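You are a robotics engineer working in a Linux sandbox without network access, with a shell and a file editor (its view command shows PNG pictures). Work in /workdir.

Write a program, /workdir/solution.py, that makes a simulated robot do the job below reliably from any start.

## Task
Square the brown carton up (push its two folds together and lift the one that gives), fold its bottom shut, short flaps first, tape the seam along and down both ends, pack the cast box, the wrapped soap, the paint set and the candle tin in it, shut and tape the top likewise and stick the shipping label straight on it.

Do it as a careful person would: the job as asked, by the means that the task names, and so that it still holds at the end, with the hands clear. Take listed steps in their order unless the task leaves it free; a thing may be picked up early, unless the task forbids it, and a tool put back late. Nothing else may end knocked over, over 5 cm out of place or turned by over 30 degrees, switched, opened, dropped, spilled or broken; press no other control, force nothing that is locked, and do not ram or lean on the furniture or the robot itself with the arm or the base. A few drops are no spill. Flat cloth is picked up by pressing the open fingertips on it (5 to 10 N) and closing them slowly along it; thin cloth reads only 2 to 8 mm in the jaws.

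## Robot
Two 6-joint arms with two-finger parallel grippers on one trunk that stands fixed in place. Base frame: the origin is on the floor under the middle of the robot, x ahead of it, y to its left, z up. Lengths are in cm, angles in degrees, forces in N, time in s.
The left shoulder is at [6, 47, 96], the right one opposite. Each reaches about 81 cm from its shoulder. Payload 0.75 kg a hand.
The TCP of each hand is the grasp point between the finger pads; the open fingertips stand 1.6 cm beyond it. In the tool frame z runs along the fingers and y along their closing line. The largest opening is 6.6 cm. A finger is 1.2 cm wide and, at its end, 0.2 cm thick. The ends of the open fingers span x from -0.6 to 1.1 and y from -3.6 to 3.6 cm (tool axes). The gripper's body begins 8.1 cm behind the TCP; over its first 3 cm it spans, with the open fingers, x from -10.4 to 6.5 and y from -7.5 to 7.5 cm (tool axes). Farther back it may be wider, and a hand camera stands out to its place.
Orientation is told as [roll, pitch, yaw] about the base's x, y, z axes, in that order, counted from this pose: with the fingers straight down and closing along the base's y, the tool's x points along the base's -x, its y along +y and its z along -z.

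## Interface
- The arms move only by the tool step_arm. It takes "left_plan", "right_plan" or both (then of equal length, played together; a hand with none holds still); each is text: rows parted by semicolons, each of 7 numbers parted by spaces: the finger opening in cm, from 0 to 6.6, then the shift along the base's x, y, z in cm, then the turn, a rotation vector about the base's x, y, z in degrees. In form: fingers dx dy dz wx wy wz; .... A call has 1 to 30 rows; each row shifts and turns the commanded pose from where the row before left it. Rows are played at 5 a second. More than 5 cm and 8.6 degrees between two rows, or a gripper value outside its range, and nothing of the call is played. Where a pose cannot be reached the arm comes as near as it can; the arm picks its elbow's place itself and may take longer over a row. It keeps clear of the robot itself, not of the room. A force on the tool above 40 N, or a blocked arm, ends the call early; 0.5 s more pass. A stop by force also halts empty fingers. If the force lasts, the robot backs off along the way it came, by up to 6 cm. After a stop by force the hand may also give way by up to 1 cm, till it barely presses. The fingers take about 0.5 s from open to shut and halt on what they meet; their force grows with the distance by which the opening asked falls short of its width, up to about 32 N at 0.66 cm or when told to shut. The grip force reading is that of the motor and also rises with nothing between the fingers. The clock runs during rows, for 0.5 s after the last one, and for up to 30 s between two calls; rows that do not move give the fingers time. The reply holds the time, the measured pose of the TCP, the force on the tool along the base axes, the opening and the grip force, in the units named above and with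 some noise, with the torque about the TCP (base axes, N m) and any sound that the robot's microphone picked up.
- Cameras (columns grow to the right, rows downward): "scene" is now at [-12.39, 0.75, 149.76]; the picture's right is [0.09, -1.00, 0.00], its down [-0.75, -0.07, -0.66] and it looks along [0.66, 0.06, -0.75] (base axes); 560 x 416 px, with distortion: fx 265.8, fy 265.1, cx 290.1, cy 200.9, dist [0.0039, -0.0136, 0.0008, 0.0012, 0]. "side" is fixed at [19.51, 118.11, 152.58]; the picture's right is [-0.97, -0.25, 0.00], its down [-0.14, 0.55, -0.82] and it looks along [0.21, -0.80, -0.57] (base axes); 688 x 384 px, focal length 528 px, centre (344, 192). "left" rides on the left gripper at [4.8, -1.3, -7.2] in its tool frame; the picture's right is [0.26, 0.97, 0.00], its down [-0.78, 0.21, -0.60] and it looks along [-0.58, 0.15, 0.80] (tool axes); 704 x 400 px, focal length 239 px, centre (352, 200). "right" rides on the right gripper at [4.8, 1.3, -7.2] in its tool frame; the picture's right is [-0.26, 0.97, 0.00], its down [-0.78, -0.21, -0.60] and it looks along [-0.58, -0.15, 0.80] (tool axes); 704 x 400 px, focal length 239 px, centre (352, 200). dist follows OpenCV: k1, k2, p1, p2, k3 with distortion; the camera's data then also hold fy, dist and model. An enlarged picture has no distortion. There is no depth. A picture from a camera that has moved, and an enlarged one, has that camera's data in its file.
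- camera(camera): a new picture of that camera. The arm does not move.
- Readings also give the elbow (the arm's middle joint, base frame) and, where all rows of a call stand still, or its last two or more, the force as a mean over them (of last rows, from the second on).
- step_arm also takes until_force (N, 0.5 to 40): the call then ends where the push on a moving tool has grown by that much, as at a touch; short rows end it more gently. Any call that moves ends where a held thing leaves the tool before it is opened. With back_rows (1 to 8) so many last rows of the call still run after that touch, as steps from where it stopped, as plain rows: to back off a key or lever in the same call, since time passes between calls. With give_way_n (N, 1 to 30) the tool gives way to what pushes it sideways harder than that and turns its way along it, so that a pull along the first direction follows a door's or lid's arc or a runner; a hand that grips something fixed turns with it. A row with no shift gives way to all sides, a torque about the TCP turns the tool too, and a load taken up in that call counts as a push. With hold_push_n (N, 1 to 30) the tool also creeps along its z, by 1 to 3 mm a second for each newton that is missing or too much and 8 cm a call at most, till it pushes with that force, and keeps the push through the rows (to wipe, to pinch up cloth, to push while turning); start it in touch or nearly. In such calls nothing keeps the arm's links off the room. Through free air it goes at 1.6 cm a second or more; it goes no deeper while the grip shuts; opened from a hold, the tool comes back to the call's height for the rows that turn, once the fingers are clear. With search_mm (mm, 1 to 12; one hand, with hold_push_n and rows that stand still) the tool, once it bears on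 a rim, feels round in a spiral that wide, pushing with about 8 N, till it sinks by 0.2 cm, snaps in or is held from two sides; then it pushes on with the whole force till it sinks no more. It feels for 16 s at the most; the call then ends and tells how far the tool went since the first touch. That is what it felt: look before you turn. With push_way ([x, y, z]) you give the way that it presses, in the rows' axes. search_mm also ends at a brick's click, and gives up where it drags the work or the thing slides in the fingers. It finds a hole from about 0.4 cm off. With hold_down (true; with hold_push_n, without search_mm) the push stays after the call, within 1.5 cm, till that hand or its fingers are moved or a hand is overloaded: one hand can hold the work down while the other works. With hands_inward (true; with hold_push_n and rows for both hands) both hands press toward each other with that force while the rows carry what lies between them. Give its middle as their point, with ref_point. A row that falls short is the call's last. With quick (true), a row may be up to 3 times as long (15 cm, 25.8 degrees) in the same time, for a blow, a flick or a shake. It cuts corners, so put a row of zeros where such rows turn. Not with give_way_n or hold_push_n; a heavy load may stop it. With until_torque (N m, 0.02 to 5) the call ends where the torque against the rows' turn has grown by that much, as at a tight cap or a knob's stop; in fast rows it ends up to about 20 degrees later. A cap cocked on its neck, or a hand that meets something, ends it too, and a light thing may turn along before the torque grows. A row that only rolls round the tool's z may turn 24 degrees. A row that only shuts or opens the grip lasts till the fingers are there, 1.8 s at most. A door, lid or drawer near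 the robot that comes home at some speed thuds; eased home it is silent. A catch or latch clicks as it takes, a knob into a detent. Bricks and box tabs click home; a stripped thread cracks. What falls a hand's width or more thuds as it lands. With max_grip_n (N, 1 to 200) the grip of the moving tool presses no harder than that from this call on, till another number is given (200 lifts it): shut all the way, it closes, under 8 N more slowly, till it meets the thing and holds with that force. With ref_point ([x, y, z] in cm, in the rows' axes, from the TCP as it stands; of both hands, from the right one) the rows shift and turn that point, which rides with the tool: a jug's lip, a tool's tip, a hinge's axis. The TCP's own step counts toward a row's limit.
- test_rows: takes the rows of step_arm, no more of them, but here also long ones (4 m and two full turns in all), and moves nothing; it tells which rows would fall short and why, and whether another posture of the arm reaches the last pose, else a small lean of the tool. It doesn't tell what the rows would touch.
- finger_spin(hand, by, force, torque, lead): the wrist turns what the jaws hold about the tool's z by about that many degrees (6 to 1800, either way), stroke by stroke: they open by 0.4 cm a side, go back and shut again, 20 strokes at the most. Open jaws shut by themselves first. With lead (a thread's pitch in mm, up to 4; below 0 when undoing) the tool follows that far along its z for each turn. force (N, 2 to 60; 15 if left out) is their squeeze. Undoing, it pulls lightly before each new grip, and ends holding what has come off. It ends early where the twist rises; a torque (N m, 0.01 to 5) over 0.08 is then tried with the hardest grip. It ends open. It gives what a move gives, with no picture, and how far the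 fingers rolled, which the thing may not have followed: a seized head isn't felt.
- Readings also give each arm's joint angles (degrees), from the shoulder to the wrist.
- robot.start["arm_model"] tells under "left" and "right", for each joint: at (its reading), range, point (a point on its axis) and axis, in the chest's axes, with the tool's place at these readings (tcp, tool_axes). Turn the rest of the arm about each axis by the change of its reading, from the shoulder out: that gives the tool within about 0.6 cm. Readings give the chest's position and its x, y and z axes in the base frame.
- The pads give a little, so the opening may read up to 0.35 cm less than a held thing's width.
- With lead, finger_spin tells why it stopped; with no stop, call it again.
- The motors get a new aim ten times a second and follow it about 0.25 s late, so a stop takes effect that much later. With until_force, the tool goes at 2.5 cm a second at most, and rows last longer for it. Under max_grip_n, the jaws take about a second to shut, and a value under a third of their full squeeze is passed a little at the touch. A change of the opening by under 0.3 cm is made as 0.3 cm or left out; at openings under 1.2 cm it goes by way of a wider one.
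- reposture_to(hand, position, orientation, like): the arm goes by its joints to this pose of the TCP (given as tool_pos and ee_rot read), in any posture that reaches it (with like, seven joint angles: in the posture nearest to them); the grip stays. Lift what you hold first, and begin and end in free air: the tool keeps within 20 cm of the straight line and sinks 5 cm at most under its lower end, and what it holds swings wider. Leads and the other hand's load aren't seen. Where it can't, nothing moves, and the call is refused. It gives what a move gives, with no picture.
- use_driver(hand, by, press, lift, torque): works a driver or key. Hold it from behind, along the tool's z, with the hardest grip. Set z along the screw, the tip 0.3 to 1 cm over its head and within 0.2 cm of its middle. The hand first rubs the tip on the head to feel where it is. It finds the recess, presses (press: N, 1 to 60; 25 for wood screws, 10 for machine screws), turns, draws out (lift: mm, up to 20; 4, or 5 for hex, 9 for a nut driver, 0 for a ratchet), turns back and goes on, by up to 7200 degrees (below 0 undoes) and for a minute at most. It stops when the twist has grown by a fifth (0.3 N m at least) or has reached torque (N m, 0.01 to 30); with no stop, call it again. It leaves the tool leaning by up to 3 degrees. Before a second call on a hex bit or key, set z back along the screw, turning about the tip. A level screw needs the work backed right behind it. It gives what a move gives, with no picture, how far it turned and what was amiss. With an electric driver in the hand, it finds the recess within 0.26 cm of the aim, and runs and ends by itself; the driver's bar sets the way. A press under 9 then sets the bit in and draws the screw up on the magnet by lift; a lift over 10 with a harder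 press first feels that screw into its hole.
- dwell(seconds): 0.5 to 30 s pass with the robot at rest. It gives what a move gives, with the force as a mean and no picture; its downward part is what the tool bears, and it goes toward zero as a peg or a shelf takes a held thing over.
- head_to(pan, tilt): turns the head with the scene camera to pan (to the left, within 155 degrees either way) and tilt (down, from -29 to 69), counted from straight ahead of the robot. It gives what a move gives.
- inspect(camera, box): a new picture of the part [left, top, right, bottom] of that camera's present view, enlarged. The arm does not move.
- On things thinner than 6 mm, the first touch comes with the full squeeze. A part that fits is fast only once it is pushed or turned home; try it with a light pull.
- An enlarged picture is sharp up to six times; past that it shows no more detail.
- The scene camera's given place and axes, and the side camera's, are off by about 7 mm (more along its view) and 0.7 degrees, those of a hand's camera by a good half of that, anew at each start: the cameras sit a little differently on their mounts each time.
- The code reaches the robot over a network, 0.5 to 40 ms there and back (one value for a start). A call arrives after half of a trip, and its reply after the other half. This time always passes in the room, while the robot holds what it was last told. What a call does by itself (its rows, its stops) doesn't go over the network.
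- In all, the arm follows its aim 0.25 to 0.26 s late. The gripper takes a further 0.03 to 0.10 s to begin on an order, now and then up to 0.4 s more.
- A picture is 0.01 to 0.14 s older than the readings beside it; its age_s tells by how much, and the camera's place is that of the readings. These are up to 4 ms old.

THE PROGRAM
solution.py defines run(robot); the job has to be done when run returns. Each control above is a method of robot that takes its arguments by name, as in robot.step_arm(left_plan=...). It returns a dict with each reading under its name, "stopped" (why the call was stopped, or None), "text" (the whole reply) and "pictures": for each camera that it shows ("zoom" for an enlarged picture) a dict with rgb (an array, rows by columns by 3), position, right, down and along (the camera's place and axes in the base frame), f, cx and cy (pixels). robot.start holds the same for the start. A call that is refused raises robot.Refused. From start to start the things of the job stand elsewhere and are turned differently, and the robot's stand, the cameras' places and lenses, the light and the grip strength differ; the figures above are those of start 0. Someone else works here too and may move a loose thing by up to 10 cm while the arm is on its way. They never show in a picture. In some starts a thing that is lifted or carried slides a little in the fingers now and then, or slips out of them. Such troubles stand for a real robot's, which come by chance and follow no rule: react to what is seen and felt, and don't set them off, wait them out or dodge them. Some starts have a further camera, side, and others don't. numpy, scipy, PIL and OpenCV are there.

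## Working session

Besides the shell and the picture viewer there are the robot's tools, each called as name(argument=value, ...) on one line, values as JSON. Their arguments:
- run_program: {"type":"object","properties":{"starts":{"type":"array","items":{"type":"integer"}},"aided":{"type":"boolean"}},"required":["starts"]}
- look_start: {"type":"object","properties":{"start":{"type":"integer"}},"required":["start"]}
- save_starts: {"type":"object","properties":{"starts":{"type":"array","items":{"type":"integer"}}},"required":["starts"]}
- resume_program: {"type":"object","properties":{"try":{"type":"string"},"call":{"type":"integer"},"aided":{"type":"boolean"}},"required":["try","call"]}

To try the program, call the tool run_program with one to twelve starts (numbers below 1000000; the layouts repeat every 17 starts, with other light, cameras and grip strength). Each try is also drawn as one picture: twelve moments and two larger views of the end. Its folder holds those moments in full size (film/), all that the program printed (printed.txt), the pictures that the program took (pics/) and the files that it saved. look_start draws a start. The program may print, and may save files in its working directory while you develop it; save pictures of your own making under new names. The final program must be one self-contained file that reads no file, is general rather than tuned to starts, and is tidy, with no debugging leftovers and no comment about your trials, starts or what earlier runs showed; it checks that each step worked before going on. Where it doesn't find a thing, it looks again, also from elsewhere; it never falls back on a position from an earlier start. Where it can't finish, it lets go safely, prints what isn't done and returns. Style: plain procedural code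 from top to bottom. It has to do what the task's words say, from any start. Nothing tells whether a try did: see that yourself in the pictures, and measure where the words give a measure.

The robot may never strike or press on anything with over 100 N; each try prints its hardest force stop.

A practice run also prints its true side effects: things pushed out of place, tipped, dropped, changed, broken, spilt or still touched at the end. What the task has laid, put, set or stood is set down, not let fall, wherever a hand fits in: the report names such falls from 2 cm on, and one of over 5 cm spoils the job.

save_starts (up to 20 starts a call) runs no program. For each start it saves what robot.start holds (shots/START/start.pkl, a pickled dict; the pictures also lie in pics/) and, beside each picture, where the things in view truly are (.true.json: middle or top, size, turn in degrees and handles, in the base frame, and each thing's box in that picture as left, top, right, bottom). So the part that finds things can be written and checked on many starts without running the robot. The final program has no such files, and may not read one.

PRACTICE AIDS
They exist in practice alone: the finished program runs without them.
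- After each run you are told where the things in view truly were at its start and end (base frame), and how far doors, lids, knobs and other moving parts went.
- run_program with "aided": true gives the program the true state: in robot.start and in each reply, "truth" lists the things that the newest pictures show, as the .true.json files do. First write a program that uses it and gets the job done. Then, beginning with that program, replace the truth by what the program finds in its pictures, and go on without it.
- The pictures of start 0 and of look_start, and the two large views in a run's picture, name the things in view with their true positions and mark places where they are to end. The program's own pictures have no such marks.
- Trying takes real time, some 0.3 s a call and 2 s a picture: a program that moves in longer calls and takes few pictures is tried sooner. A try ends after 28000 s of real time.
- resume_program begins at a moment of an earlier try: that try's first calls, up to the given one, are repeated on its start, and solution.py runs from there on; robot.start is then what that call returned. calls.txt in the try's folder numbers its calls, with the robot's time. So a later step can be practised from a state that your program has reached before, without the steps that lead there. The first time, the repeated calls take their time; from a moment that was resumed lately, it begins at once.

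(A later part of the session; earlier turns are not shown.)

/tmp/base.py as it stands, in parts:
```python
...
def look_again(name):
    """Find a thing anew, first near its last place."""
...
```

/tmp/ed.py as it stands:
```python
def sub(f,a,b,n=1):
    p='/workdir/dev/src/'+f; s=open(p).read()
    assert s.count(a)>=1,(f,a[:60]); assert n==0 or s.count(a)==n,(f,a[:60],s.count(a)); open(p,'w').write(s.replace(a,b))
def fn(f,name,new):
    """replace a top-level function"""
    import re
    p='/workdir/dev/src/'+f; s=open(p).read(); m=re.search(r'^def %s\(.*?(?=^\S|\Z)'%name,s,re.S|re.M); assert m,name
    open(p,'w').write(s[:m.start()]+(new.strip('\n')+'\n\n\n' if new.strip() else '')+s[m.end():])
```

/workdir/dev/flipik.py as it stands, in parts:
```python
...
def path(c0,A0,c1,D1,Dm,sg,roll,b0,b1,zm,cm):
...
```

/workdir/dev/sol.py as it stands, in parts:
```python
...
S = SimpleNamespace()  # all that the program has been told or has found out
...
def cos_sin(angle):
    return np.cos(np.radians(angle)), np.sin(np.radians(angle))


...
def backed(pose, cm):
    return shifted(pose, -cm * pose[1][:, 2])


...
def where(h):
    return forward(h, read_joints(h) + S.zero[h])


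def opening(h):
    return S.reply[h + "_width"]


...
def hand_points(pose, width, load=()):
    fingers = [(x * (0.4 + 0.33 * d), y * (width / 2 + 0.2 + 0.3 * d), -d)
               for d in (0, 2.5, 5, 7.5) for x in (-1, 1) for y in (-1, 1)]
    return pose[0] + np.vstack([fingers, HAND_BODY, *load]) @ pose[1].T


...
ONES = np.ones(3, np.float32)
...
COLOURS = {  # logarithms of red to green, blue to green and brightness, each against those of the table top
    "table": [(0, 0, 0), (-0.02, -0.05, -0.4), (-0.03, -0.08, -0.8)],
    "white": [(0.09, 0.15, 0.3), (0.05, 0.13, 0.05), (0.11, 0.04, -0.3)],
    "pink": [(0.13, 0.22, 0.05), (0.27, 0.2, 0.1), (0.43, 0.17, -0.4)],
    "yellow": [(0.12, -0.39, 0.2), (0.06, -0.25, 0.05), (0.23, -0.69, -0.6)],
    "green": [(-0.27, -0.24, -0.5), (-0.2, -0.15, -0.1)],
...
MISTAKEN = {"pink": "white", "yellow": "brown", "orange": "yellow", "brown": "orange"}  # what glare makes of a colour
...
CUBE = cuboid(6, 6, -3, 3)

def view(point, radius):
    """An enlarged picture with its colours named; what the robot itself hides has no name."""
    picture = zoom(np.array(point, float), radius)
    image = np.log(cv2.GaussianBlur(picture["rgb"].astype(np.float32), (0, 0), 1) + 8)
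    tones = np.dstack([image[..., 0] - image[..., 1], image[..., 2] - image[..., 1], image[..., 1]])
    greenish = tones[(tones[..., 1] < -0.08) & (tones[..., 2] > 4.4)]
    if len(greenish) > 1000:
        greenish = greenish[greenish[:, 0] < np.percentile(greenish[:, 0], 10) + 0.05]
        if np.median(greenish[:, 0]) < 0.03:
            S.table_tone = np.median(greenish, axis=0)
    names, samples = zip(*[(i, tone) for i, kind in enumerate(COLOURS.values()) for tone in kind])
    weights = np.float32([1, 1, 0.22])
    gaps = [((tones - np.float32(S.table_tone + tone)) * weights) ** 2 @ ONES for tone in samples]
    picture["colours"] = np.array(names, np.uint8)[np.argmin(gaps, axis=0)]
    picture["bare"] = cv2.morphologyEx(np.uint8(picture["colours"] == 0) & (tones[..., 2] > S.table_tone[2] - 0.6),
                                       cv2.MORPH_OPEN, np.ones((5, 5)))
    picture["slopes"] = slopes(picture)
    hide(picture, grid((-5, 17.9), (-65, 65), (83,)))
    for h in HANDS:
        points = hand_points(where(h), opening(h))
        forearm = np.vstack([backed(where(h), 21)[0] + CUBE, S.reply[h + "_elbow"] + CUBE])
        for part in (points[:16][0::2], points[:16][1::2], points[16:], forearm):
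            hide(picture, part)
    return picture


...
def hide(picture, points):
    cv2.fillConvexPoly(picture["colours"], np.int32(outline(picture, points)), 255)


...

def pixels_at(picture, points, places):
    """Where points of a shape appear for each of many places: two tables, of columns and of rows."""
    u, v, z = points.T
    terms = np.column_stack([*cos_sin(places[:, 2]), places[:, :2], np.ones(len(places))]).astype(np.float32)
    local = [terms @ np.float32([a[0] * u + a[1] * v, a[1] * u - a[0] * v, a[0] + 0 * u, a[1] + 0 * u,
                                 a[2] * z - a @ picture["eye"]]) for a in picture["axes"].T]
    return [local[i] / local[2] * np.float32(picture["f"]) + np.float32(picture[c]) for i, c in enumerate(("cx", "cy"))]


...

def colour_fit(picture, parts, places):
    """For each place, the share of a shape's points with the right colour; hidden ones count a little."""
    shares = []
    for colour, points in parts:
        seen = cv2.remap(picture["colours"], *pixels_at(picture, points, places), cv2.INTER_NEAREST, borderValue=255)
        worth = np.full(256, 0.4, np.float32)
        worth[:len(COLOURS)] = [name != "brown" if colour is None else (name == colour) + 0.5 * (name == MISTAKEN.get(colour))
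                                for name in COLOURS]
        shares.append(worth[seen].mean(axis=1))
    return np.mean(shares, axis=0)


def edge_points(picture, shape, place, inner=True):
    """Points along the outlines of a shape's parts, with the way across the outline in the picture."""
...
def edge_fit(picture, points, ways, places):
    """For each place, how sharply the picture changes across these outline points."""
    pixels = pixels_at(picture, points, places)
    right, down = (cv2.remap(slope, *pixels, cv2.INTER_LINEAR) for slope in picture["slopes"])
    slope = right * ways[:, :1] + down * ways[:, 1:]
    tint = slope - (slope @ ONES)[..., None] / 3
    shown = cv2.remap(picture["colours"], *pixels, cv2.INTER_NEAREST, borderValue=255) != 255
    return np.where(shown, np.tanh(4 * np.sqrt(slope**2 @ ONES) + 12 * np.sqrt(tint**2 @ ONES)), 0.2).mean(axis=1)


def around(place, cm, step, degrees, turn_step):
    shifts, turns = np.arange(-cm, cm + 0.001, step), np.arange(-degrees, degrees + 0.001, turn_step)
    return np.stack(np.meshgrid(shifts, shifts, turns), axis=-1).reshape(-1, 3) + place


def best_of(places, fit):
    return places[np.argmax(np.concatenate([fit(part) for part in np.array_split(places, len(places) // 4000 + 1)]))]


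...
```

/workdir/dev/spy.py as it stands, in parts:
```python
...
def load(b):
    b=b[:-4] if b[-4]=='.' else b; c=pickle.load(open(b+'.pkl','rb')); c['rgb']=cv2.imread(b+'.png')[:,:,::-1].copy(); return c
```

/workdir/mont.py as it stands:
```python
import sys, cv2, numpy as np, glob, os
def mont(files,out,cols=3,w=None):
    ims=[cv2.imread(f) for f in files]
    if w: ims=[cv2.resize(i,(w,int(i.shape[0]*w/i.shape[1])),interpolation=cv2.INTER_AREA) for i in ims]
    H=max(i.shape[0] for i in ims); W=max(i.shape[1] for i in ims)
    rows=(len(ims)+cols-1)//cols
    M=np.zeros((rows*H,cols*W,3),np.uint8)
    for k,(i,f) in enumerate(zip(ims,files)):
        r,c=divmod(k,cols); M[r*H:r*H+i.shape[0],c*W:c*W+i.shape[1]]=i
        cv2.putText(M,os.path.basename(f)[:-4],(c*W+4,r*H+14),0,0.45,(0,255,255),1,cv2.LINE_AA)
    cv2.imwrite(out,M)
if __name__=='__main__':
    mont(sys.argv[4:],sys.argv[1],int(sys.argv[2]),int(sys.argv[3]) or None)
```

```bash
cd /workdir; python3 mont.py v/a.png 2 700 runs/082_start192/my/110_z_view-look_again.png runs/082_start192/film/06_353s.png runs/082_start192/my/147_z_tape_seen-shut_and_tape.png runs/082_start192/my/149_r_far_wall_shot-shut_and_tape.png; ./lgs 082_start192 4 4 | cut -c1-170 | head -40
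```

```text
 77 == 4 shutting and taping the bottom t=162 wall=247
 77 chose [ 37.5 -6. 155. ] room 2.0
 79 carton [ 36.2 -4.44 101.88] [ 0.72 0.27 -0.12] 0.88 | (28.0,-6.3,86.4) -78 90
 81 pinched l e(-0.2,-0.1,-0.4) F(3,-5,0) w0.3 r e(-0.2,-0.4,-0.4) F(-0,3,4) w0.3 | (28.0,-6.5,86.5) -78 90
 82 shifted l e(-0.0,0.2,-0.1) F(3,-3,2) w0.3 r e(-0.3,-0.1,-0.3) F(2,3,8) w0.3 | (33.4,-13.0,86.7) -26 90
 86 carton [ 37.36 -5.8 154.38] [0.71 0.32 0.38] 0.94 0 0 0 | (33.3,-13.0,86.4) -26 90
 86 chose [ 37.36 -5.8 154.38] room 2.0
 88 carton [ 37.36 -5.86 154.56] [0.71 0.26 0.56] 0.78 | (33.3,-13.0,86.4) -26 90
 90 130 l e(0.1,-0.0,-0.2) F(8,-12,1) r e(-0.5,0.1,0.5) F(-5,-1,5) lbf=128 rbf=131 | (33.2,-12.9,86.4) -25 90
 93 ! crease_short_flaps<fold_shut row 1 (right hand): the held thing left the tool; the comman 
 94 creased l e(-0.0,-0.0,0.0) F(2,-2,1) w1.0 r e(0.0,0.1,0.0) F(-2,1,1) w1.3 lbf=168 rbf=164 | (33.2,-13.1,86.4) -27 90
100 carton [ 37.24 -5.88 153.13] [0.35 0.47 1.13] 0.97 | (33.3,-13.1,86.4) -28 90
102 long l(37.9,-4.3,91.6) e(-0.2,-0.0,1.3) F(6,-6,14) r(37.1,-6.7,91.9) e(0.4,0.5,1.6) F(2,1,15) | (33.7,-12.6,86.4) -25 90
106 held l(30.4,-2.3,91.6) e(-0.2,0.2,1.5) F(-1,-3,9) w3.2 kbf=89 | (33.7,-12.6,86.4) -25 90
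107 carton [ 37.6 -5.3 155.21] [0.67 0.37 0.21] 0.72 kbf=89 | (33.7,-12.6,86.4) -25 90
110 again tape gun [ 43.42 -43.87 32.8 ] err [0.52 0.53 0.8 ] 0.95
113 gun r e(0.1,0.1,-0.0) F(0,-1,6) w2.2 kbf=89 | (33.7,-12.6,86.4) -25 90
114 lifted true (-33.5,23.0,3.2) -kin (-2.2,-3.8,10.7) dR (1,-37,0) T0.00 C (-0.7,-0.4,-0.2) 
118 pre true (-15.2,7.7,-3.2) -kin (-0.1,9.2,1.7) dR (-1,-28,-0) T0.06 C (-0.7,-0.4,-0.2) 
119 (-8.5,-0.9,1,-8,-6,0) true (-10.9,6.6,1.6) -kin (-1.5,8.3,0.8) dR (-2,-24,4) T0.04 C (-0.7,-0.4,-0.2) 
122 pre true (-15.0,4.9,-4.3) -kin (0.0,7.5,0.7) dR (-2,-21,-0) T0.08 C (-0.7,-0.4,-0.2) 
123 (-8.5,-0.9,1,-8,-6,0) true (-12.7,4.0,0.1) -kin (-2.3,6.5,-0.1) dR (0,-19,7) T0.65 C (-0.7,-0.4,-0.2) 
126 pre true (-15.0,0.5,-5.7) -kin (-0.1,1.1,-0.7) dR (5,-3,2) T0.03 C (-0.7,-0.4,-0.2) 
127 ! stroke<stick_to_far_end ['heard: rip, rip']
127 (-8.5,-0.9,1,-8,-6,0) true (-12.8,1.1,-0.8) -kin (-1.7,1.4,-1.1) dR (0,-3,6) T1.04 C (-0.7,-0.4,-0.2) rr
128 ! stroke<tape_seam ['heard: rip, rip']
128 (-4,-0.6,0.1,8,-12,0) true (-5.9,0.4,1.3) -kin (-1.1,1.3,-0.8) dR (1,-3,4) T0.09 C (-0.7,-0.4,-0.2) rr
131 ! stroke<tape_seam ['heard: rip, rip, rip']
131 (10.5,-0.9,0.1,10,-12,0) true (8.7,0.3,1.4) -kin (-1.3,1.2,-0.7) dR (2,-3,4) T0.03 C (-0.7,-0.4,-0.2) rrr
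133 pinned l e(-0.3,-0.4,1.4) F(4,-3,16) kbf=89 | (33.6,-12.8,86.4) -25 90
134 ! stroke<tape_seam ['heard: rip']
135 (13.9,-1.5,-1.2,75,0,3) true (13.1,-0.2,-0.6) -kin (-0.5,1.1,0.2) dR (1,-3,1) T-0.36 C (-0.7,-0.5,-0.2) r
136 ! stroke<tape_seam ['heard: rip, rip']
136 (10,-1.5,-3.8,71,0,3) true (12.4,-0.3,-5.5) -kin (0.6,1.8,-1.6) dR (4,-5,-5) T-0.70 C (0.2,-1.2,1.8) rr
137 ! stroke<tape_seam ['heard: snap']
137 (16,-1,8,35,0,0) true (18.6,-0.2,7.4) -kin (1.6,2.0,-1.1) dR (3,-5,-5) T-0.22 C (0.2,-1.2,1.8) s
146 carton [ 38.44 -6.18 157.96] [0.65 0.28 0.96] 0.96 95 90 90 | (34.8,-13.5,86.4) -23 90
146 carton [ 38.48 -6.24 157.77] [0.69 0.22 0.77] 0.89 95 50 90 | (34.8,-13.5,86.4) -23 90
146 carton [ 38.46 -6.2 157.77] [0.67 0.26 0.77] 0.90 95 90 50 | (34.8,-13.5,86.4) -23 90
146 carton [ 39. -5.8 161.33] [1.21 0.66 4.33] 0.84 95 50 50 | (34.8,-13.5,86.4) -23 90
```

View /workdir/v/a.png

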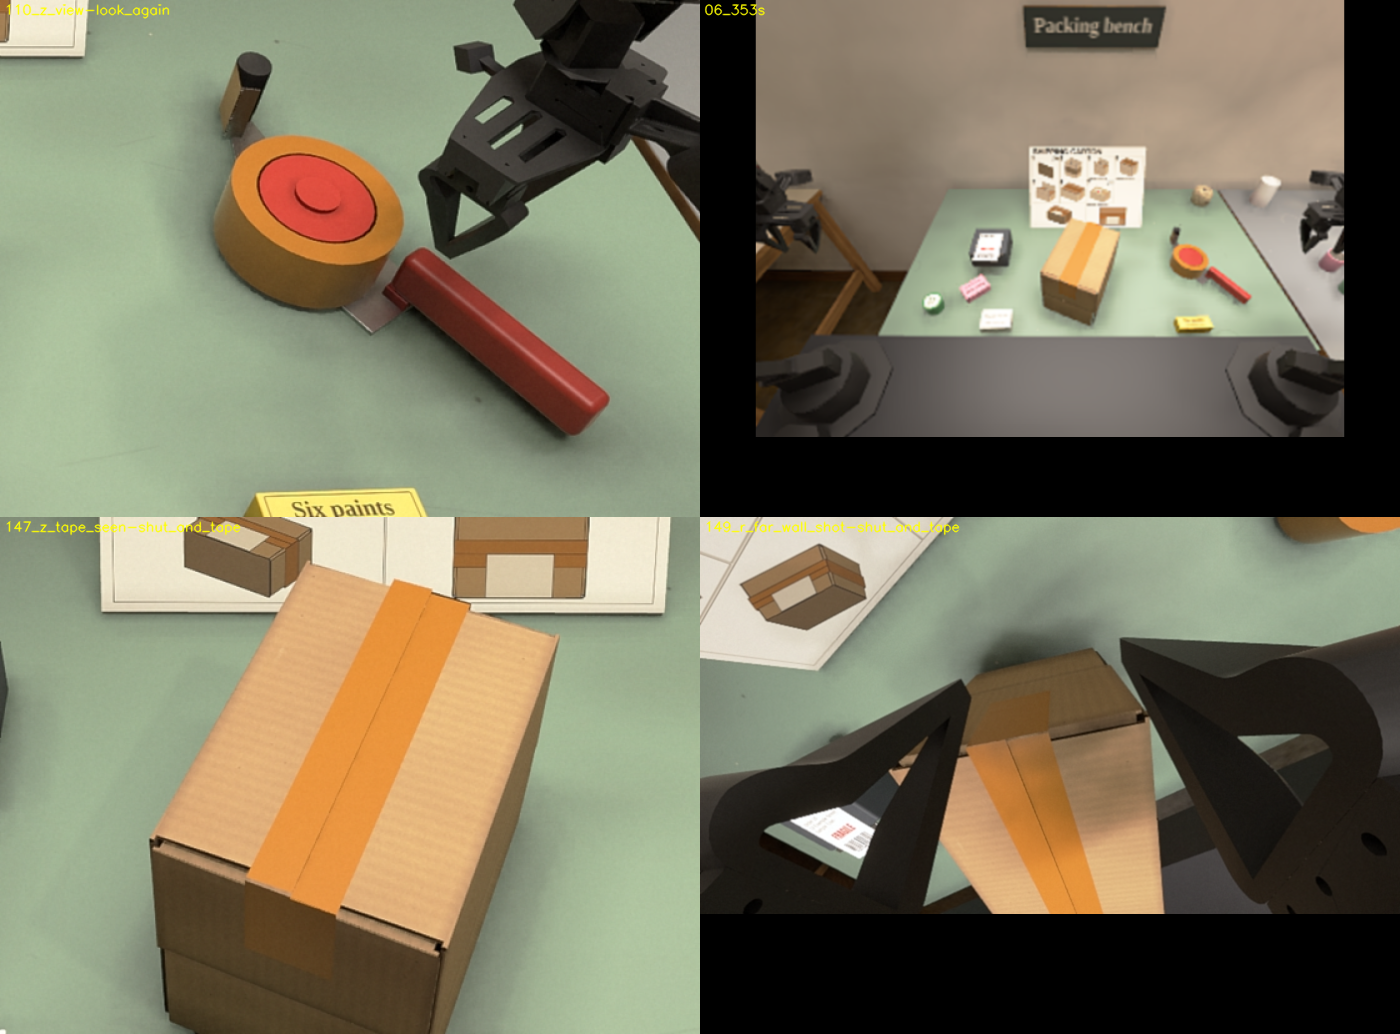

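```bash
cd /workdir; for s in 187 189 191 197 202 203; do echo "-- $s"; ./lgs 082_start$s 4 4 | grep -E "true \(|SNAG" | sed -E 's/ +/ /g; s/ true / /' | cut -c1-125 | head -14; done
```

```text
-- 187
149 lifted (-33.3,5.0,-8.0) -kin (-0.6,-0.8,0.1) dR (-0,-1,1) T0.08 C (0.3,0.0,-0.4) t
153 pre (-14.8,-0.8,-5.4) -kin (-0.6,-0.0,-0.3) dR (1,-1,1) T0.08 C (0.3,0.0,-0.4) t
154 (-8.5,-0.9,1,-8,-6,0) (-12.2,-0.4,0.5) -kin (-2.6,0.4,-0.9) dR (-4,-2,7) T0.48 C (0.2,0.0,-0.4) rr
155 (-4,-0.6,0.1,8,-12,0) (-7.2,-0.8,1.5) -kin (-3.0,1.1,-0.4) dR (-6,-4,6) T0.18 C (-0.0,-0.4,-3.4) rr
158 (10.5,-0.9,0.1,10,-12,0) (7.9,-0.2,1.5) -kin (-2.5,1.0,-0.3) dR (-5,-3,5) T0.02 C (-0.0,-0.4,-3.4) rrr
162 (13.9,-1.5,-1.2,75,0,3) (13.0,-1.1,-0.3) -kin (-1.1,0.6,0.1) dR (-3,-1,-0) T-0.40 C (-0.2,-0.7,-3.4) r
163 (10,-1.5,-3.8,71,0,3) (12.9,0.2,-5.2) -kin (0.5,2.9,-2.0) dR (4,-9,-7) T-0.77 C (1.0,-0.8,0.6) rr
164 (16,-1,8,35,0,0) (18.7,0.2,7.9) -kin (1.2,2.7,-0.8) dR (3,-8,-5) T-0.19 C (1.0,-0.8,0.6) s
-- 189
110 lifted (-27.7,18.9,-6.6) -kin (0.1,-1.3,1.0) dR (1,-5,1) T0.07 C (-0.4,0.0,-0.4) 
113 pre (-15.4,2.4,-5.6) -kin (-0.2,3.3,-0.7) dR (-5,-6,-0) T-0.00 C (-0.4,0.0,-0.4) 
114 (-8.5,-0.9,1,-8,-6,0) (-12.9,2.8,-0.9) -kin (-1.8,3.7,-1.1) dR (-10,-7,4) T0.79 C (-0.4,0.0,-0.4) 
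117 pre (-16.1,1.3,-6.0) -kin (-1.3,3.5,-1.1) dR (-7,-7,2) T0.04 C (-0.4,0.0,-0.4) 
118 (-8.5,-0.9,1,-8,-6,0) (-13.1,1.9,-0.9) -kin (-2.1,4.0,-1.2) dR (-13,-8,4) T0.83 C (-0.4,0.0,-0.4) r
119 (-4,-0.6,0.1,8,-12,0) (-9.0,2.1,1.1) -kin (-3.3,4.4,-0.9) dR (-11,-10,7) T0.58 C (-0.4,0.0,-0.4) r
122 (10.5,-0.9,0.1,10,-12,0) (7.6,2.4,1.1) -kin (-1.6,4.9,-0.9) dR (-9,-12,3) T0.35 C (-0.3,0.1,-0.4) s
126 (13.9,-1.5,-1.2,75,0,3) (13.6,1.5,-1.7) -kin (0.1,4.4,-0.8) dR (-4,-11,-4) T-0.37 C (-0.4,-0.1,-0.4) r
127 (10,-1.5,-3.8,71,0,3) (13.1,4.1,-5.4) -kin (1.4,7.4,-1.2) dR (8,-21,-3) T-0.58 C (0.6,-0.9,0.6) 
128 (16,-1,8,35,0,0) (18.4,2.9,8.5) -kin (1.2,6.4,-0.0) dR (5,-18,-2) T-0.19 C (0.6,-0.9,0.6) 
159 lifted (-25.3,21.0,-4.9) -kin (-0.5,-2.1,2.7) dR (2,-11,-0) T0.05 C (-0.2,-0.1,-0.5) 
162 pre (-15.2,3.3,-5.4) -kin (-0.2,5.0,-0.3) dR (-4,-11,-0) T0.04 C (-0.2,-0.1,-0.5) 
163 (-8.5,-0.9,1,-8,-6,0) (-12.6,3.5,0.0) -kin (-2.2,5.3,-0.8) dR (-10,-12,4) T0.62 C (-0.2,-0.2,-0.5) 
166 pre (-15.6,1.7,-5.7) -kin (-1.0,4.5,-0.8) dR (-13,-8,1) T-0.03 C (-0.2,-0.2,-0.5) 
-- 191
145 lifted (-27.4,16.4,-7.3) -kin (-0.1,-1.1,0.3) dR (-0,-3,1) T0.05 C (-0.4,-0.1,-0.1) 
148 pre (-15.5,0.6,-5.9) -kin (-0.3,1.8,-0.9) dR (-2,-4,1) T0.06 C (-0.4,-0.1,-0.1) 
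149 (-8.5,-0.9,1,-8,-6,0) (-13.0,1.4,-1.0) -kin (-1.9,2.5,-1.2) dR (-9,-5,5) T0.75 C (-0.4,-0.1,-0.1) rr
150 (-4,-0.6,0.1,8,-12,0) (-12.5,3.1,0.5) -kin (-4.3,4.0,-0.3) dR (-13,-10,10) T1.02 C (-0.6,-0.2,-0.1) 
153 (10.5,-0.9,0.1,10,-12,0) (6.4,7.3,1.2) -kin (-2.3,3.8,-1.1) dR (-8,-11,3) T0.09 C (0.7,3.0,-14.1) s
157 (13.9,-1.5,-1.2,75,0,3) (14.8,12.9,-0.5) -kin (-1.9,3.2,-0.0) dR (-7,-9,-0) T-0.31 C (6.5,0.8,-26.1) 
158 (10,-1.5,-3.8,71,0,3) (11.3,11.1,-3.4) -kin (-2.0,3.1,0.1) dR (-8,-8,-0) T-0.26 C (6.5,0.8,-26.1) 
159 (16,-1,8,35,0,0) (17.2,13.9,8.4) -kin (-1.8,3.2,-0.3) dR (-8,-9,-1) T-0.32 C (6.5,0.8,-26.1) 
-- 197
117 lifted (-37.5,35.8,-7.2) -kin (-1.3,-1.6,0.5) dR (-2,-2,0) T-0.05 C (0.0,0.0,0.0) 
121 pre (-14.8,-0.1,-5.4) -kin (-0.5,0.8,-0.6) dR (-5,-4,0) T0.10 C (0.0,0.0,0.0) 
122 (-8.5,-0.9,1,-8,-6,0) (-12.7,1.4,-0.7) -kin (-2.6,2.0,-1.0) dR (-10,-7,5) T0.84 C (0.0,0.0,0.0) 
125 pre (-16.3,-0.7,-5.8) -kin (-1.7,1.1,-0.8) dR (-6,-4,4) T0.04 C (0.0,0.0,0.0) 
126 (-8.5,-0.9,1,-8,-6,0) (-12.8,-0.3,-0.8) -kin (-2.4,1.4,-1.1) dR (-9,-5,6) T0.94 C (0.0,0.0,0.0) rr
127 (-4,-0.6,0.1,8,-12,0) (-7.2,0.8,1.1) -kin (-2.7,2.9,-0.9) dR (-12,-9,5) T0.34 C (0.0,0.0,0.0) rr
130 (10.5,-0.9,0.1,10,-12,0) (8.2,0.8,1.1) -kin (-1.9,3.3,-0.9) dR (-10,-9,3) T0.21 C (0.0,0.0,0.0) sr
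134 (13.9,-1.5,-1.2,75,0,3) (13.1,0.7,0.1) -kin (-0.9,3.2,0.5) dR (-8,-9,1) T-0.33 C (0.0,0.0,0.0) r
135 (10,-1.5,-3.8,71,0,3) (11.4,3.8,-4.5) -kin (1.0,6.3,-1.4) dR (8,-20,-4) T-0.35 C (0.0,0.0,0.0) r
136 (16,-1,8,35,0,0) (17.7,3.0,8.3) -kin (1.1,5.7,-0.0) dR (6,-18,-2) T-0.28 C (0.0,0.0,0.0) s
161 lifted (-32.5,40.1,-7.7) -kin (-1.5,-1.4,0.0) dR (-0,-2,0) T-0.04 C (0.5,0.2,0.6) s
165 pre (-14.4,-1.9,-5.5) -kin (-0.4,-0.7,-0.7) dR (7,-1,0) T0.02 C (0.5,0.2,0.6) s
166 (-8.5,-0.9,1,-8,-6,0) (-12.5,-1.5,-0.7) -kin (-2.3,-0.3,-1.4) dR (2,-2,6) T0.70 C (-0.4,0.5,-0.4) r
167 (-4,-0.6,0.1,8,-12,0) (-12.7,-0.8,-0.7) -kin (-2.7,-0.0,-1.0) dR (-1,-3,6) T0.84 C (-4.1,1.8,-4.4) r
-- 202
105 lifted (-31.9,35.7,-7.0) -kin (-0.3,-0.8,0.6) dR (1,-3,0) T-0.02 C (-0.2,0.0,0.1) 
109 pre (-14.8,1.3,-5.4) -kin (-0.1,2.3,-0.6) dR (-9,-4,0) T0.08 C (-0.2,0.0,0.1) 
110 (-8.5,-0.9,1,-8,-6,0) (-12.7,-0.1,-0.1) -kin (-2.1,1.0,-1.1) dR (0,-3,7) T0.76 C (-0.2,0.0,0.1) rr
111 (-4,-0.6,0.1,8,-12,0) (-6.5,-0.1,1.2) -kin (-2.0,1.3,-0.7) dR (-3,-3,6) T0.11 C (-0.2,0.0,0.1) r
114 (10.5,-0.9,0.1,10,-12,0) (8.0,-0.2,1.3) -kin (-1.9,1.4,-0.6) dR (-4,-4,6) T0.09 C (-0.2,0.1,0.1) rrr
118 (13.9,-1.5,-1.2,75,0,3) (12.8,-0.4,0.5) -kin (-0.7,1.3,0.8) dR (-2,-3,3) T-0.45 C (-0.2,-0.1,0.1) r
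119 (10,-1.5,-3.8,71,0,3) (8.2,-0.5,1.3) -kin (-1.1,1.9,1.8) dR (-3,-5,5) T1.23 C (-0.2,-0.1,0.1) r
120 (16,-1,8,35,0,0) (15.1,-0.3,8.6) -kin (-0.9,1.6,-0.1) dR (-2,-4,2) T-0.29 C (-0.2,-0.1,0.1) r
143 lifted (-31.8,36.6,-7.3) -kin (-0.4,-0.7,0.3) dR (1,-2,-0) T0.04 C (-0.3,-0.0,0.5) rs
147 pre (-14.7,-0.6,-5.6) -kin (0.1,0.9,-0.7) dR (1,-2,0) T0.05 C (-0.3,-0.0,0.5) rs
148 (-8.5,-0.9,1,-8,-6,0) (-12.6,-0.3,-0.9) -kin (-1.9,1.4,-1.3) dR (-4,-3,6) T0.86 C (-0.3,0.0,-0.5) rr
149 (-4,-0.6,0.1,8,-12,0) (-12.5,-0.8,0.0) -kin (-2.5,0.8,-0.7) dR (-0,-3,7) T1.01 C (-3.6,1.4,-4.5) rr
150 (10.5,-0.9,0.1,10,-12,0) (3.9,1.0,1.1) -kin (-2.4,2.7,-0.9) dR (-6,-7,6) T0.14 C (-3.6,1.4,-4.5) rrr
152 (13.9,-1.5,-1.2,75,0,3) (9.0,1.5,1.3) -kin (-0.9,3.0,0.6) dR (-6,-7,1) T0.45 C (-3.6,1.4,-4.5) rr
-- 203
112 lifted (-35.2,15.3,-0.4) -kin (-3.9,-3.8,7.8) dR (-3,-26,-1) T-0.03 C (0.8,-0.1,0.2) 
115 pre (-15.2,8.3,-3.1) -kin (-1.0,8.8,1.9) dR (-7,-25,-1) T0.10 C (0.8,-0.1,0.2) 
116 (-8.5,-0.9,1,-8,-6,0) (-10.0,7.2,2.2) -kin (-1.8,8.6,1.6) dR (-6,-25,1) T-0.05 C (0.7,-0.2,-0.8) 
119 pre (-15.5,6.5,-3.5) -kin (-1.8,8.5,1.5) dR (-8,-24,-0) T0.07 C (0.7,-0.2,-0.8) 
120 (-8.5,-0.9,1,-8,-6,0) (-10.2,5.9,1.7) -kin (-2.2,8.1,1.2) dR (-11,-22,0) T0.08 C (0.6,-0.2,-0.8) 
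123 pre (-15.6,7.4,-3.9) -kin (-1.9,7.5,1.0) dR (-7,-21,1) T0.03 C (0.6,-0.2,-0.8) 
124 (-8.5,-0.9,1,-8,-6,0) (-10.1,6.5,1.5) -kin (-2.3,7.4,0.9) dR (-12,-19,0) T0.07 C (0.6,-0.4,-1.8) 
127 pre (-15.5,3.2,-4.3) -kin (-1.9,6.5,0.7) dR (-10,-17,0) T0.05 C (0.6,-0.4,-1.8) 
128 (-8.5,-0.9,1,-8,-6,0) (-12.2,2.4,0.8) -kin (-3.0,5.7,-0.1) dR (-14,-13,3) T0.52 C (0.6,-0.4,-1.8) 
132 pre (-15.6,4.0,-4.7) -kin (-1.8,3.9,-0.1) dR (-5,-9,1) T-0.02 C (0.6,-0.4,-1.8) 
133 (-8.5,-0.9,1,-8,-6,0) (-11.8,4.2,0.7) -kin (-2.6,4.0,-0.4) dR (-8,-9,3) T0.47 C (0.6,-0.4,-1.8) 
135 (-4,-0.6,0.1,8,-12,0) (-5.6,2.2,1.1) -kin (-1.9,3.8,-0.4) dR (-8,-8,2) T-0.03 C (0.6,-0.4,-1.8) 
138 (10.5,-0.9,0.1,10,-12,0) (8.8,2.2,1.5) -kin (-1.8,4.0,-0.4) dR (-8,-9,2) T0.07 C (0.6,-0.4,-1.8) 
142 (13.9,-1.5,-1.2,75,0,3) (13.6,2.8,-0.0) -kin (-0.9,4.8,0.4) dR (-6,-10,-1) T-0.36 C (0.5,-0.5,-1.8) 
```

```bash
cd /workdir; for s in 187 189 190 191 192 197 202 203; do ./lgs 082_start$s 3 3 | grep -E "aloft|stood|carton \[|FAILED|chose" | sed -E 's/ +/ /g' | cut -c1-170 | head -5; done; python3 -c "
import cv2;print(cv2.imread('runs/082_start192/my/110_z_view-look_again.png').shape)"; cat dev/ed.py; cat /tmp/p1.py | head -60
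```

```text
 58 chose (array([42., 0., 0.]), 96) room 0.5
 62 aloft l e(0.4,-0.1,-0.2) F(-6,9,-4) w0.3 r e(0.2,0.2,-0.6) F(-6,-8,-6) w0.3 | (32.4,0.1,86.9) -90 64
 63 stood l e(0.4,0.1,0.1) F(-8,10,-0) w0.3 r e(0.1,0.2,-0.1) F(-8,-9,1) w0.3 | (35.3,0.2,86.2) -90 89
 67 carton [43.16 0.24 89.13] [-0.49 0.07 0.13] 0.99 0 0 0 | (36.0,0.3,86.4) -91 90
 66 chose (array([34.5, -4.5, 10. ]), 112) room 1.5
 70 aloft l e(0.5,-0.1,-0.6) F(-10,12,-6) w0.3 r e(0.4,0.2,-0.5) F(-10,-9,-3) w0.3 | (28.0,-5.6,87.4) -80 81
 71 stood l e(0.4,-0.2,-0.2) F(-8,11,-1) w0.3 r e(0.3,0.1,-0.2) F(-9,-9,2) w0.3 | (28.0,-5.9,86.2) -81 89
 75 carton [ 36.3 -4.44 102.31] [0.34 0.16 3.31] 0.97 0 0 0 | (28.4,-5.8,86.4) -81 90
 66 chose (array([31.5, -9. , 10. ]), 104) room 1.4
 71 aloft l e(-0.1,-0.4,-0.0) F(2,-2,4) w0.3 r e(0.3,0.1,-0.2) F(-5,-8,-1) w0.3 rbf=6 ltf=8 | (24.5,-10.2,86.9) -80 68
 72 stood l e(-1.9,-1.9,2.9) F(-9,-6,18) w0.4 r e(0.2,0.2,1.8) F(-11,-11,19) w0.7 kbf=-7 lbf=-20 rbf=29 ltf=8 | (27.1,-11.2,87.3) -75 72
 76 carton [ 34.12 -8.82 109.06] [ 2.03 -61.19 26.06] 0.48 0 0 0 lbf=-14 ltf=8 lw=96 | (24.5,53.3,89.7) -97 59
 77 carton [ 40.58 -12.86 81.19] [ 8.59 -65.23 -1.81] 0.57 0 0 0 lbf=-14 ltf=8 lw=96 | (24.4,53.3,89.7) -97 59
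 99 chose (array([33. , -1.5, 0. ]), 112) room 1.5
103 aloft l e(0.3,-0.3,-0.6) F(-9,10,-4) w0.3 r e(0.1,0.3,-0.6) F(-8,-9,-3) w0.3 kbf=-4 lbf=5 | (26.7,-1.5,87.2) -90 78
104 stood l e(0.3,-0.3,-0.1) F(-8,9,1) w0.3 r e(0.1,0.3,-0.2) F(-8,-9,1) w0.3 rbf=3 | (26.6,-1.8,86.1) -90 87
108 carton [35.6 -1.56 90.81] [ 0.35 0.11 -0.19] 0.96 0 0 0 | (27.6,-1.8,86.4) -89 90
 68 chose (array([34.5, -4.5, 10. ]), 112) room 1.5
 72 aloft l e(0.4,-0.4,-0.3) F(-9,12,-6) w0.3 r e(0.2,0.0,-0.6) F(-8,-8,-4) w0.3 | (27.3,-6.1,87.3) -79 81
 73 stood l e(0.4,-0.3,0.1) F(-8,12,1) w0.3 r e(0.1,0.1,-0.3) F(-9,-9,1) w0.3 | (27.3,-6.2,86.2) -79 88
 77 carton [ 36.2 -4.5 101.88] [ 0.72 0.21 -0.12] 0.94 0 0 0 | (28.0,-6.3,86.4) -78 90
 67 chose (array([ 30., -12., 10.]), 104) room 0.2
 72 aloft l e(0.4,-0.2,-1.2) F(4,-4,2) w0.3 r e(0.2,0.2,-0.6) F(-5,-5,-4) w0.3 lbf=4 | (22.5,-13.1,86.7) -80 72
 73 stood l e(0.3,-0.2,-0.0) F(-6,12,-2) w0.3 r e(0.2,0.2,0.0) F(-4,-6,6) w0.3 rbf=4 | (23.9,-13.0,86.2) -80 89
 77 carton [ 31.16 -11.56 97.75] [-0.32 -0.32 -0.25] 0.94 0 0 0 | (23.9,-12.3,86.4) -82 90
 58 chose (array([ 31.5, -10.5, 10. ]), 96) room 1.5
 63 aloft l e(0.2,-0.1,-0.3) F(1,-3,-0) w0.3 r e(0.3,0.4,-0.2) F(-3,-6,-3) w0.3 lbf=4 | (21.4,-12.0,86.8) -79 64
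 64 stood l e(0.3,-0.1,0.3) F(-6,12,-1) w0.3 r e(0.1,0.3,0.0) F(-4,-7,2) w0.3 rbf=4 | (24.5,-11.8,86.1) -80 88
 68 carton [ 32.64 -10. 100.81] [0.38 0. 1.81] 0.97 0 0 0 | (24.7,-11.2,86.4) -81 90
 66 chose (array([34.5, -4.5, 10. ]), 112) room 1.5
 70 aloft l e(0.4,-0.1,-0.3) F(-10,10,-4) w0.3 r e(0.4,0.1,-0.4) F(-9,-8,-5) w0.3 | (28.7,-5.9,87.4) -81 80
 71 stood l e(0.4,-0.2,0.1) F(-8,10,-1) w0.3 r e(0.4,0.0,-0.1) F(-8,-9,1) w0.3 | (28.8,-6.3,86.3) -81 88
 75 carton [ 36.3 -4.38 101.31] [-0.76 0.62 2.31] 0.97 0 0 0 | (29.5,-6.2,86.4) -81 90
(414, 560, 3)
def sub(f,a,b,n=1):
    p='/workdir/dev/src/'+f; s=open(p).read()
    assert s.count(a)>=1,(f,a[:60]); assert n==0 or s.count(a)==n,(f,a[:60],s.count(a)); open(p,'w').write(s.replace(a,b))
def fn(f,name,new):
    """replace a top-level function"""
    import re
    p='/workdir/dev/src/'+f; s=open(p).read(); m=re.search(r'^def %s\(.*?(?=^\S|\Z)'%name,s,re.S|re.M); assert m,name
    open(p,'w').write(s[:m.start()]+(new.strip('\n')+'\n\n\n' if new.strip() else '')+s[m.end():])
import sys; sys.path.insert(0,'/workdir/dev')
from world import *
sol.press=lambda *a,**k: True; sol.ask=lambda *a,**k: None; S.goal={'left':PARKED['left']}
for s in range(17):
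    setup(s); t0=time.time(); c=S.carton; S.flaps=dict(hinge=BOTTOM_UP,short=0,left=0,right=0)
    flat,tube=plan_squaring(True); r=ROOMS[-1]
    S.carton=fold_walls_over(tube); r2=ROOMS[-1]; place,dip=plan_standing(); r3=ROOMS[-1]; t1=time.time()
    note_carton(place+(0,0,90)); cl=place_for(closing_room,range(145,176,5)); r4=ROOMS[-1]; t2=time.time()
    note_carton(cl,short=95,left=90,right=90); S.flaps['hinge']=UPRIGHT; m,e,d=plan_turning()
    print(s,'%.1f %.1f'%(r,r2),'| stand',place,dip,'%.1f'%r3,'| close',cl,'%.1f'%r4,'| flip',m,e,d,'%.1f %.1f'%tuple(ROOMS[-2:]),'t %.1f %.1f %.1f'%(t1-t0,t2-t1,time.time()-t2))
```

```bash
cd /workdir; cp -r dev/src dev/src_082; cp dev/sol.py dev/sol_082.py; cat > /tmp/e1.py <<'E'
import sys; sys.path.insert(0,'/workdir/dev')
from ed import *
F='40_see.py'
sub(F,'''def view(point, radius):
    """An enlarged picture with its colours named; what the robot itself hides has no name."""''','''def view(point, radius, shown=None):
    """An enlarged picture with its colours named; the robot has no name, nor has its load but that of one hand."""''')
sub(F,'''        points = hand_points(where(h), opening(h))
        forearm = np.vstack([backed(where(h), 21)[0] + CUBE, S.reply[h + "_elbow"] + CUBE])
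        for part in (points[:16][0::2], points[:16][1::2], points[16:], forearm):
            hide(picture, part)
''','''        tip, axes = where(h)
        points = hand_points((tip, axes), opening(h))
        forearm = np.vstack([tip - 21 * axes[:, 2] + CUBE, S.reply[h + "_elbow"] + CUBE])
        loads = [tip + load @ axes.T for load in S.load[h] if h != shown]
        for part in (points[:16][0::2], points[:16][1::2], points[16:], forearm, *loads):
            hide(picture, part)
''')
fn(F,'placed','''def frames(places):
    """Places (x, y, heading) as matrices of three axes and an origin; such matrices stay as they are."""
    places = np.asarray(places, float)
    if places.shape[-1] == 4:
        return places
    x, y, heading = np.moveaxis(places, -1, 0)
    c, s = cos_sin(heading)
    return np.moveaxis(np.array([[c, -s, 0 * c, x], [s, c, 0 * c, y], [0 * c, 0 * c, 0 * c + 1, 0 * c]]), (0, 1), (-2, -1))


def placed(points, place):
    frame = frames(place)
    return points @ frame[:, :3].T + frame[:, 3]
''')
fn(F,'pixels_at','''def pixels_at(picture, points, places):
    """Where points of a shape appear for each of many places: two tables, of columns and of rows."""
    seen = np.float32(picture["axes"].T @ (frames(places) - np.outer(picture["eye"], (0, 0, 0, 1))))
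    x, y, z = (seen[:, i] @ np.float32([*points.T, np.ones(len(points))]) for i in range(3))
    return [side / z * np.float32(picture["f"]) + np.float32(picture[c]) for side, c in ((x, "cx"), (y, "cy"))]
''')
fn(F,'colour_fit','''def mean_shown(values, shown, hidden):
    """The mean of each row; hidden is the value and the weight of the entries that do not show."""
    weights = np.where(shown, np.float32(1), np.float32(hidden[1]))
    return (np.where(shown, values, np.float32(hidden[0])) * weights).sum(axis=1) / weights.sum(axis=1)


def colour_fit(picture, parts, places, hidden=(0.4, 0.5)):
    """For each place, the share of a shape's points with the right colour."""
    shares = []
    for colour, points in parts:
        if len(points):
            seen = cv2.remap(picture["colours"], *pixels_at(picture, points, places), cv2.INTER_NEAREST, borderValue=255)
            worth = np.zeros(256, np.float32)
            worth[:len(COLOURS)] = [name != "brown" if colour is None else (name == colour) + 0.5 * (name == MISTAKEN.get(colour))
                                    for name in COLOURS]
            shares.append(mean_shown(worth[seen], seen != 255, hidden))
    return np.mean(shares, axis=0)
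''')
sub(F,'''    return np.where(shown, np.tanh(4 * np.sqrt(slope**2 @ ONES) + 12 * np.sqrt(tint**2 @ ONES)), 0.2).mean(axis=1)''',
'''    return mean_shown(np.tanh(4 * np.sqrt(slope**2 @ ONES) + 12 * np.sqrt(tint**2 @ ONES)), shown, (0.2, HW))''')
fn(F,'locate','''HW = 0.1
HC = 0.5


def locate(picture, shape, near, cm, degrees):
    """The place, within so many cm and degrees of one, at which a shape fits the picture, and how well (0 to 1)."""
    place, inner = np.array(near, float), shape[0][0] != "brown"
    size = np.ptp(np.vstack([corners for _, corners in shape])[:, :2], axis=0).max()
    samples, stride = (inner_points, 12) if inner else (rim_points, 5)
    for weight, *span in ((HC, cm, max(1, cm / 14), degrees, min(stride, degrees / 2) + 1e-6),
                          (HW, 1.5, 0.5, min(stride, degrees), stride / 4)):
        parts = samples(picture, shape, place)
        place = best_of(around(place, *span), lambda places: colour_fit(picture, parts, places, (0.4, weight)))
    twist = min(70 / size, degrees / 2)
    for step, count in ((0.2, 5), (0.06, 3)):
        points, ways = edge_points(picture, shape, place, inner)
        place = best_of(around(place, step * count, step, step * count * twist, step * twist + 1e-6),
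                        lambda places: edge_fit(picture, points, ways, places) + 0.5 * colour_fit(picture, parts, places, (0.4, HW)))
    return place, colour_fit(picture, samples(picture, shape, place), place[None], (0.4, HC))[0]
''')
E
python3 /tmp/e1.py; ./build >/dev/null; ls dev/*.py; cat dev/world.py | head -40; ls runs/08[012]*/my/*.png | sed -E 's/.*_[a-z]_//' | sort | uniq -c
```

```text
dev/dry.py
dev/dry2.py
dev/ed.py
dev/extra.py
dev/flipik.py
dev/hs.py
dev/kin.py
dev/layouts.py
dev/lib.py
dev/lint.py
dev/reach2.py
dev/sol.py
dev/sol_082.py
dev/spy.py
dev/sysid.py
dev/sysid2.py
dev/tp.py
dev/tv.py
dev/world.py
"""true layouts for offline planning"""
import sys,pickle,glob,time; sys.path.insert(0,'/workdir/dev')
import sol; from sol import *; from spy import load
np.set_printoptions(precision=1,suppress=True,linewidth=190)
N={'feeder':'label feeder','tape gun':'red tape gun'}
def truths():
    try: return pickle.load(open('/workdir/dev/truths.pkl','rb'))
    except OSError: pass
    from layouts import things
    T={s:dict(things(s)) for s in range(17)}
    for f in glob.glob('/workdir/runs/06[34]_*/my/*survey*.pkl'): T[int(f.split('start')[1].split('/')[0])%17].update(pickle.load(open(f,'rb'))['truth'])
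    pickle.dump(T,open('/workdir/dev/truths.pkl','wb')); return T
def setup(s):
    T=truths()[s]
    if s==16: T={'label feeder':dict(centre=[52,28],yaw=-90),'red tape gun':dict(centre=[48,-42],yaw=30),**T}
    pass; S.zero={h:np.zeros(6) for h in HANDS}; S.load={h:[] for h in HANDS}; S.places={}; S.taken=set(); S.blocks=dict(ROOM); S.width={h:OPEN for h in HANDS}
    for n in LYING:
        t=T.get(N.get(n,n))
        if t: note(n,np.r_[t['centre'][:2],t['yaw']+90*(n=='feeder')])
        else: print('no',n)
    foot=T['leaflet']['centre'][0]-10.5 if 'leaflet' in T else 62+14*(s==0); S.table_x=(32 if s==0 else 18,foot); S.blocks.update({('leaflet',i):((foot+20+3.8*i,T['leaflet']['centre'][1] if 'leaflet' in T else T['brown carton']['centre'][1]-5,0),20,25,top) for i,top in enumerate((80,86,92,101))})
    t=T['brown carton']; S.carton=np.r_[t['centre'][:2],t['yaw']+90]
_c=sol.choose; ROOMS=[]
def ch(*a):
    r=_c(*a); ROOMS.append(r[1]); return r
sol.choose=ch
def why(steps,tag=''):
    for i,st in enumerate(steps):
        for h,pose in st.items():
            pts=hand_points(pose,OPEN,S.load[h]); c={k:clearance(pts,[b]) for k,b in S.blocks.items() if k not in('table','carton')}; k=min(c,key=c.get)
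            q=inverse(h,pose); r=reach(h,pose)
            if c[k]<1.5 or r<6: print('    ',tag,i,h,'reach %.0f'%r,q.round(0) if r<6 else '',k,'%.1f'%c[k])
def whyf(points,places,tag=''):
    P=np.vstack([placed(points,p) for p in places]); c={k:clearance(P,[b]) for k,b in S.blocks.items() if k not in('table','carton')}; print('    ',tag,{k:round(float(v),1) for k,v in c.items() if v<2})

S.flaps=dict(hinge=BOTTOM_UP,short=0,left=0,right=0)
     16 aim_head-begin.png
    256 calibrate-drive.png
     18 far_wall_shot-shut_and_tape.png
      1 pack-drive.png
      4 stick_label-drive.png
      1 tape_seam-drive.png
     19 tape_seen-shut_and_tape.png
    212 view-find_carton.png
     63 view-look_again.png
     16 view-look_over_table.png
    108 view-see_carton.png
      2 view-see_label.png
     66 view-see_tube.png
     36 view-survey.png
     10 view-walls_have_risen.png
```

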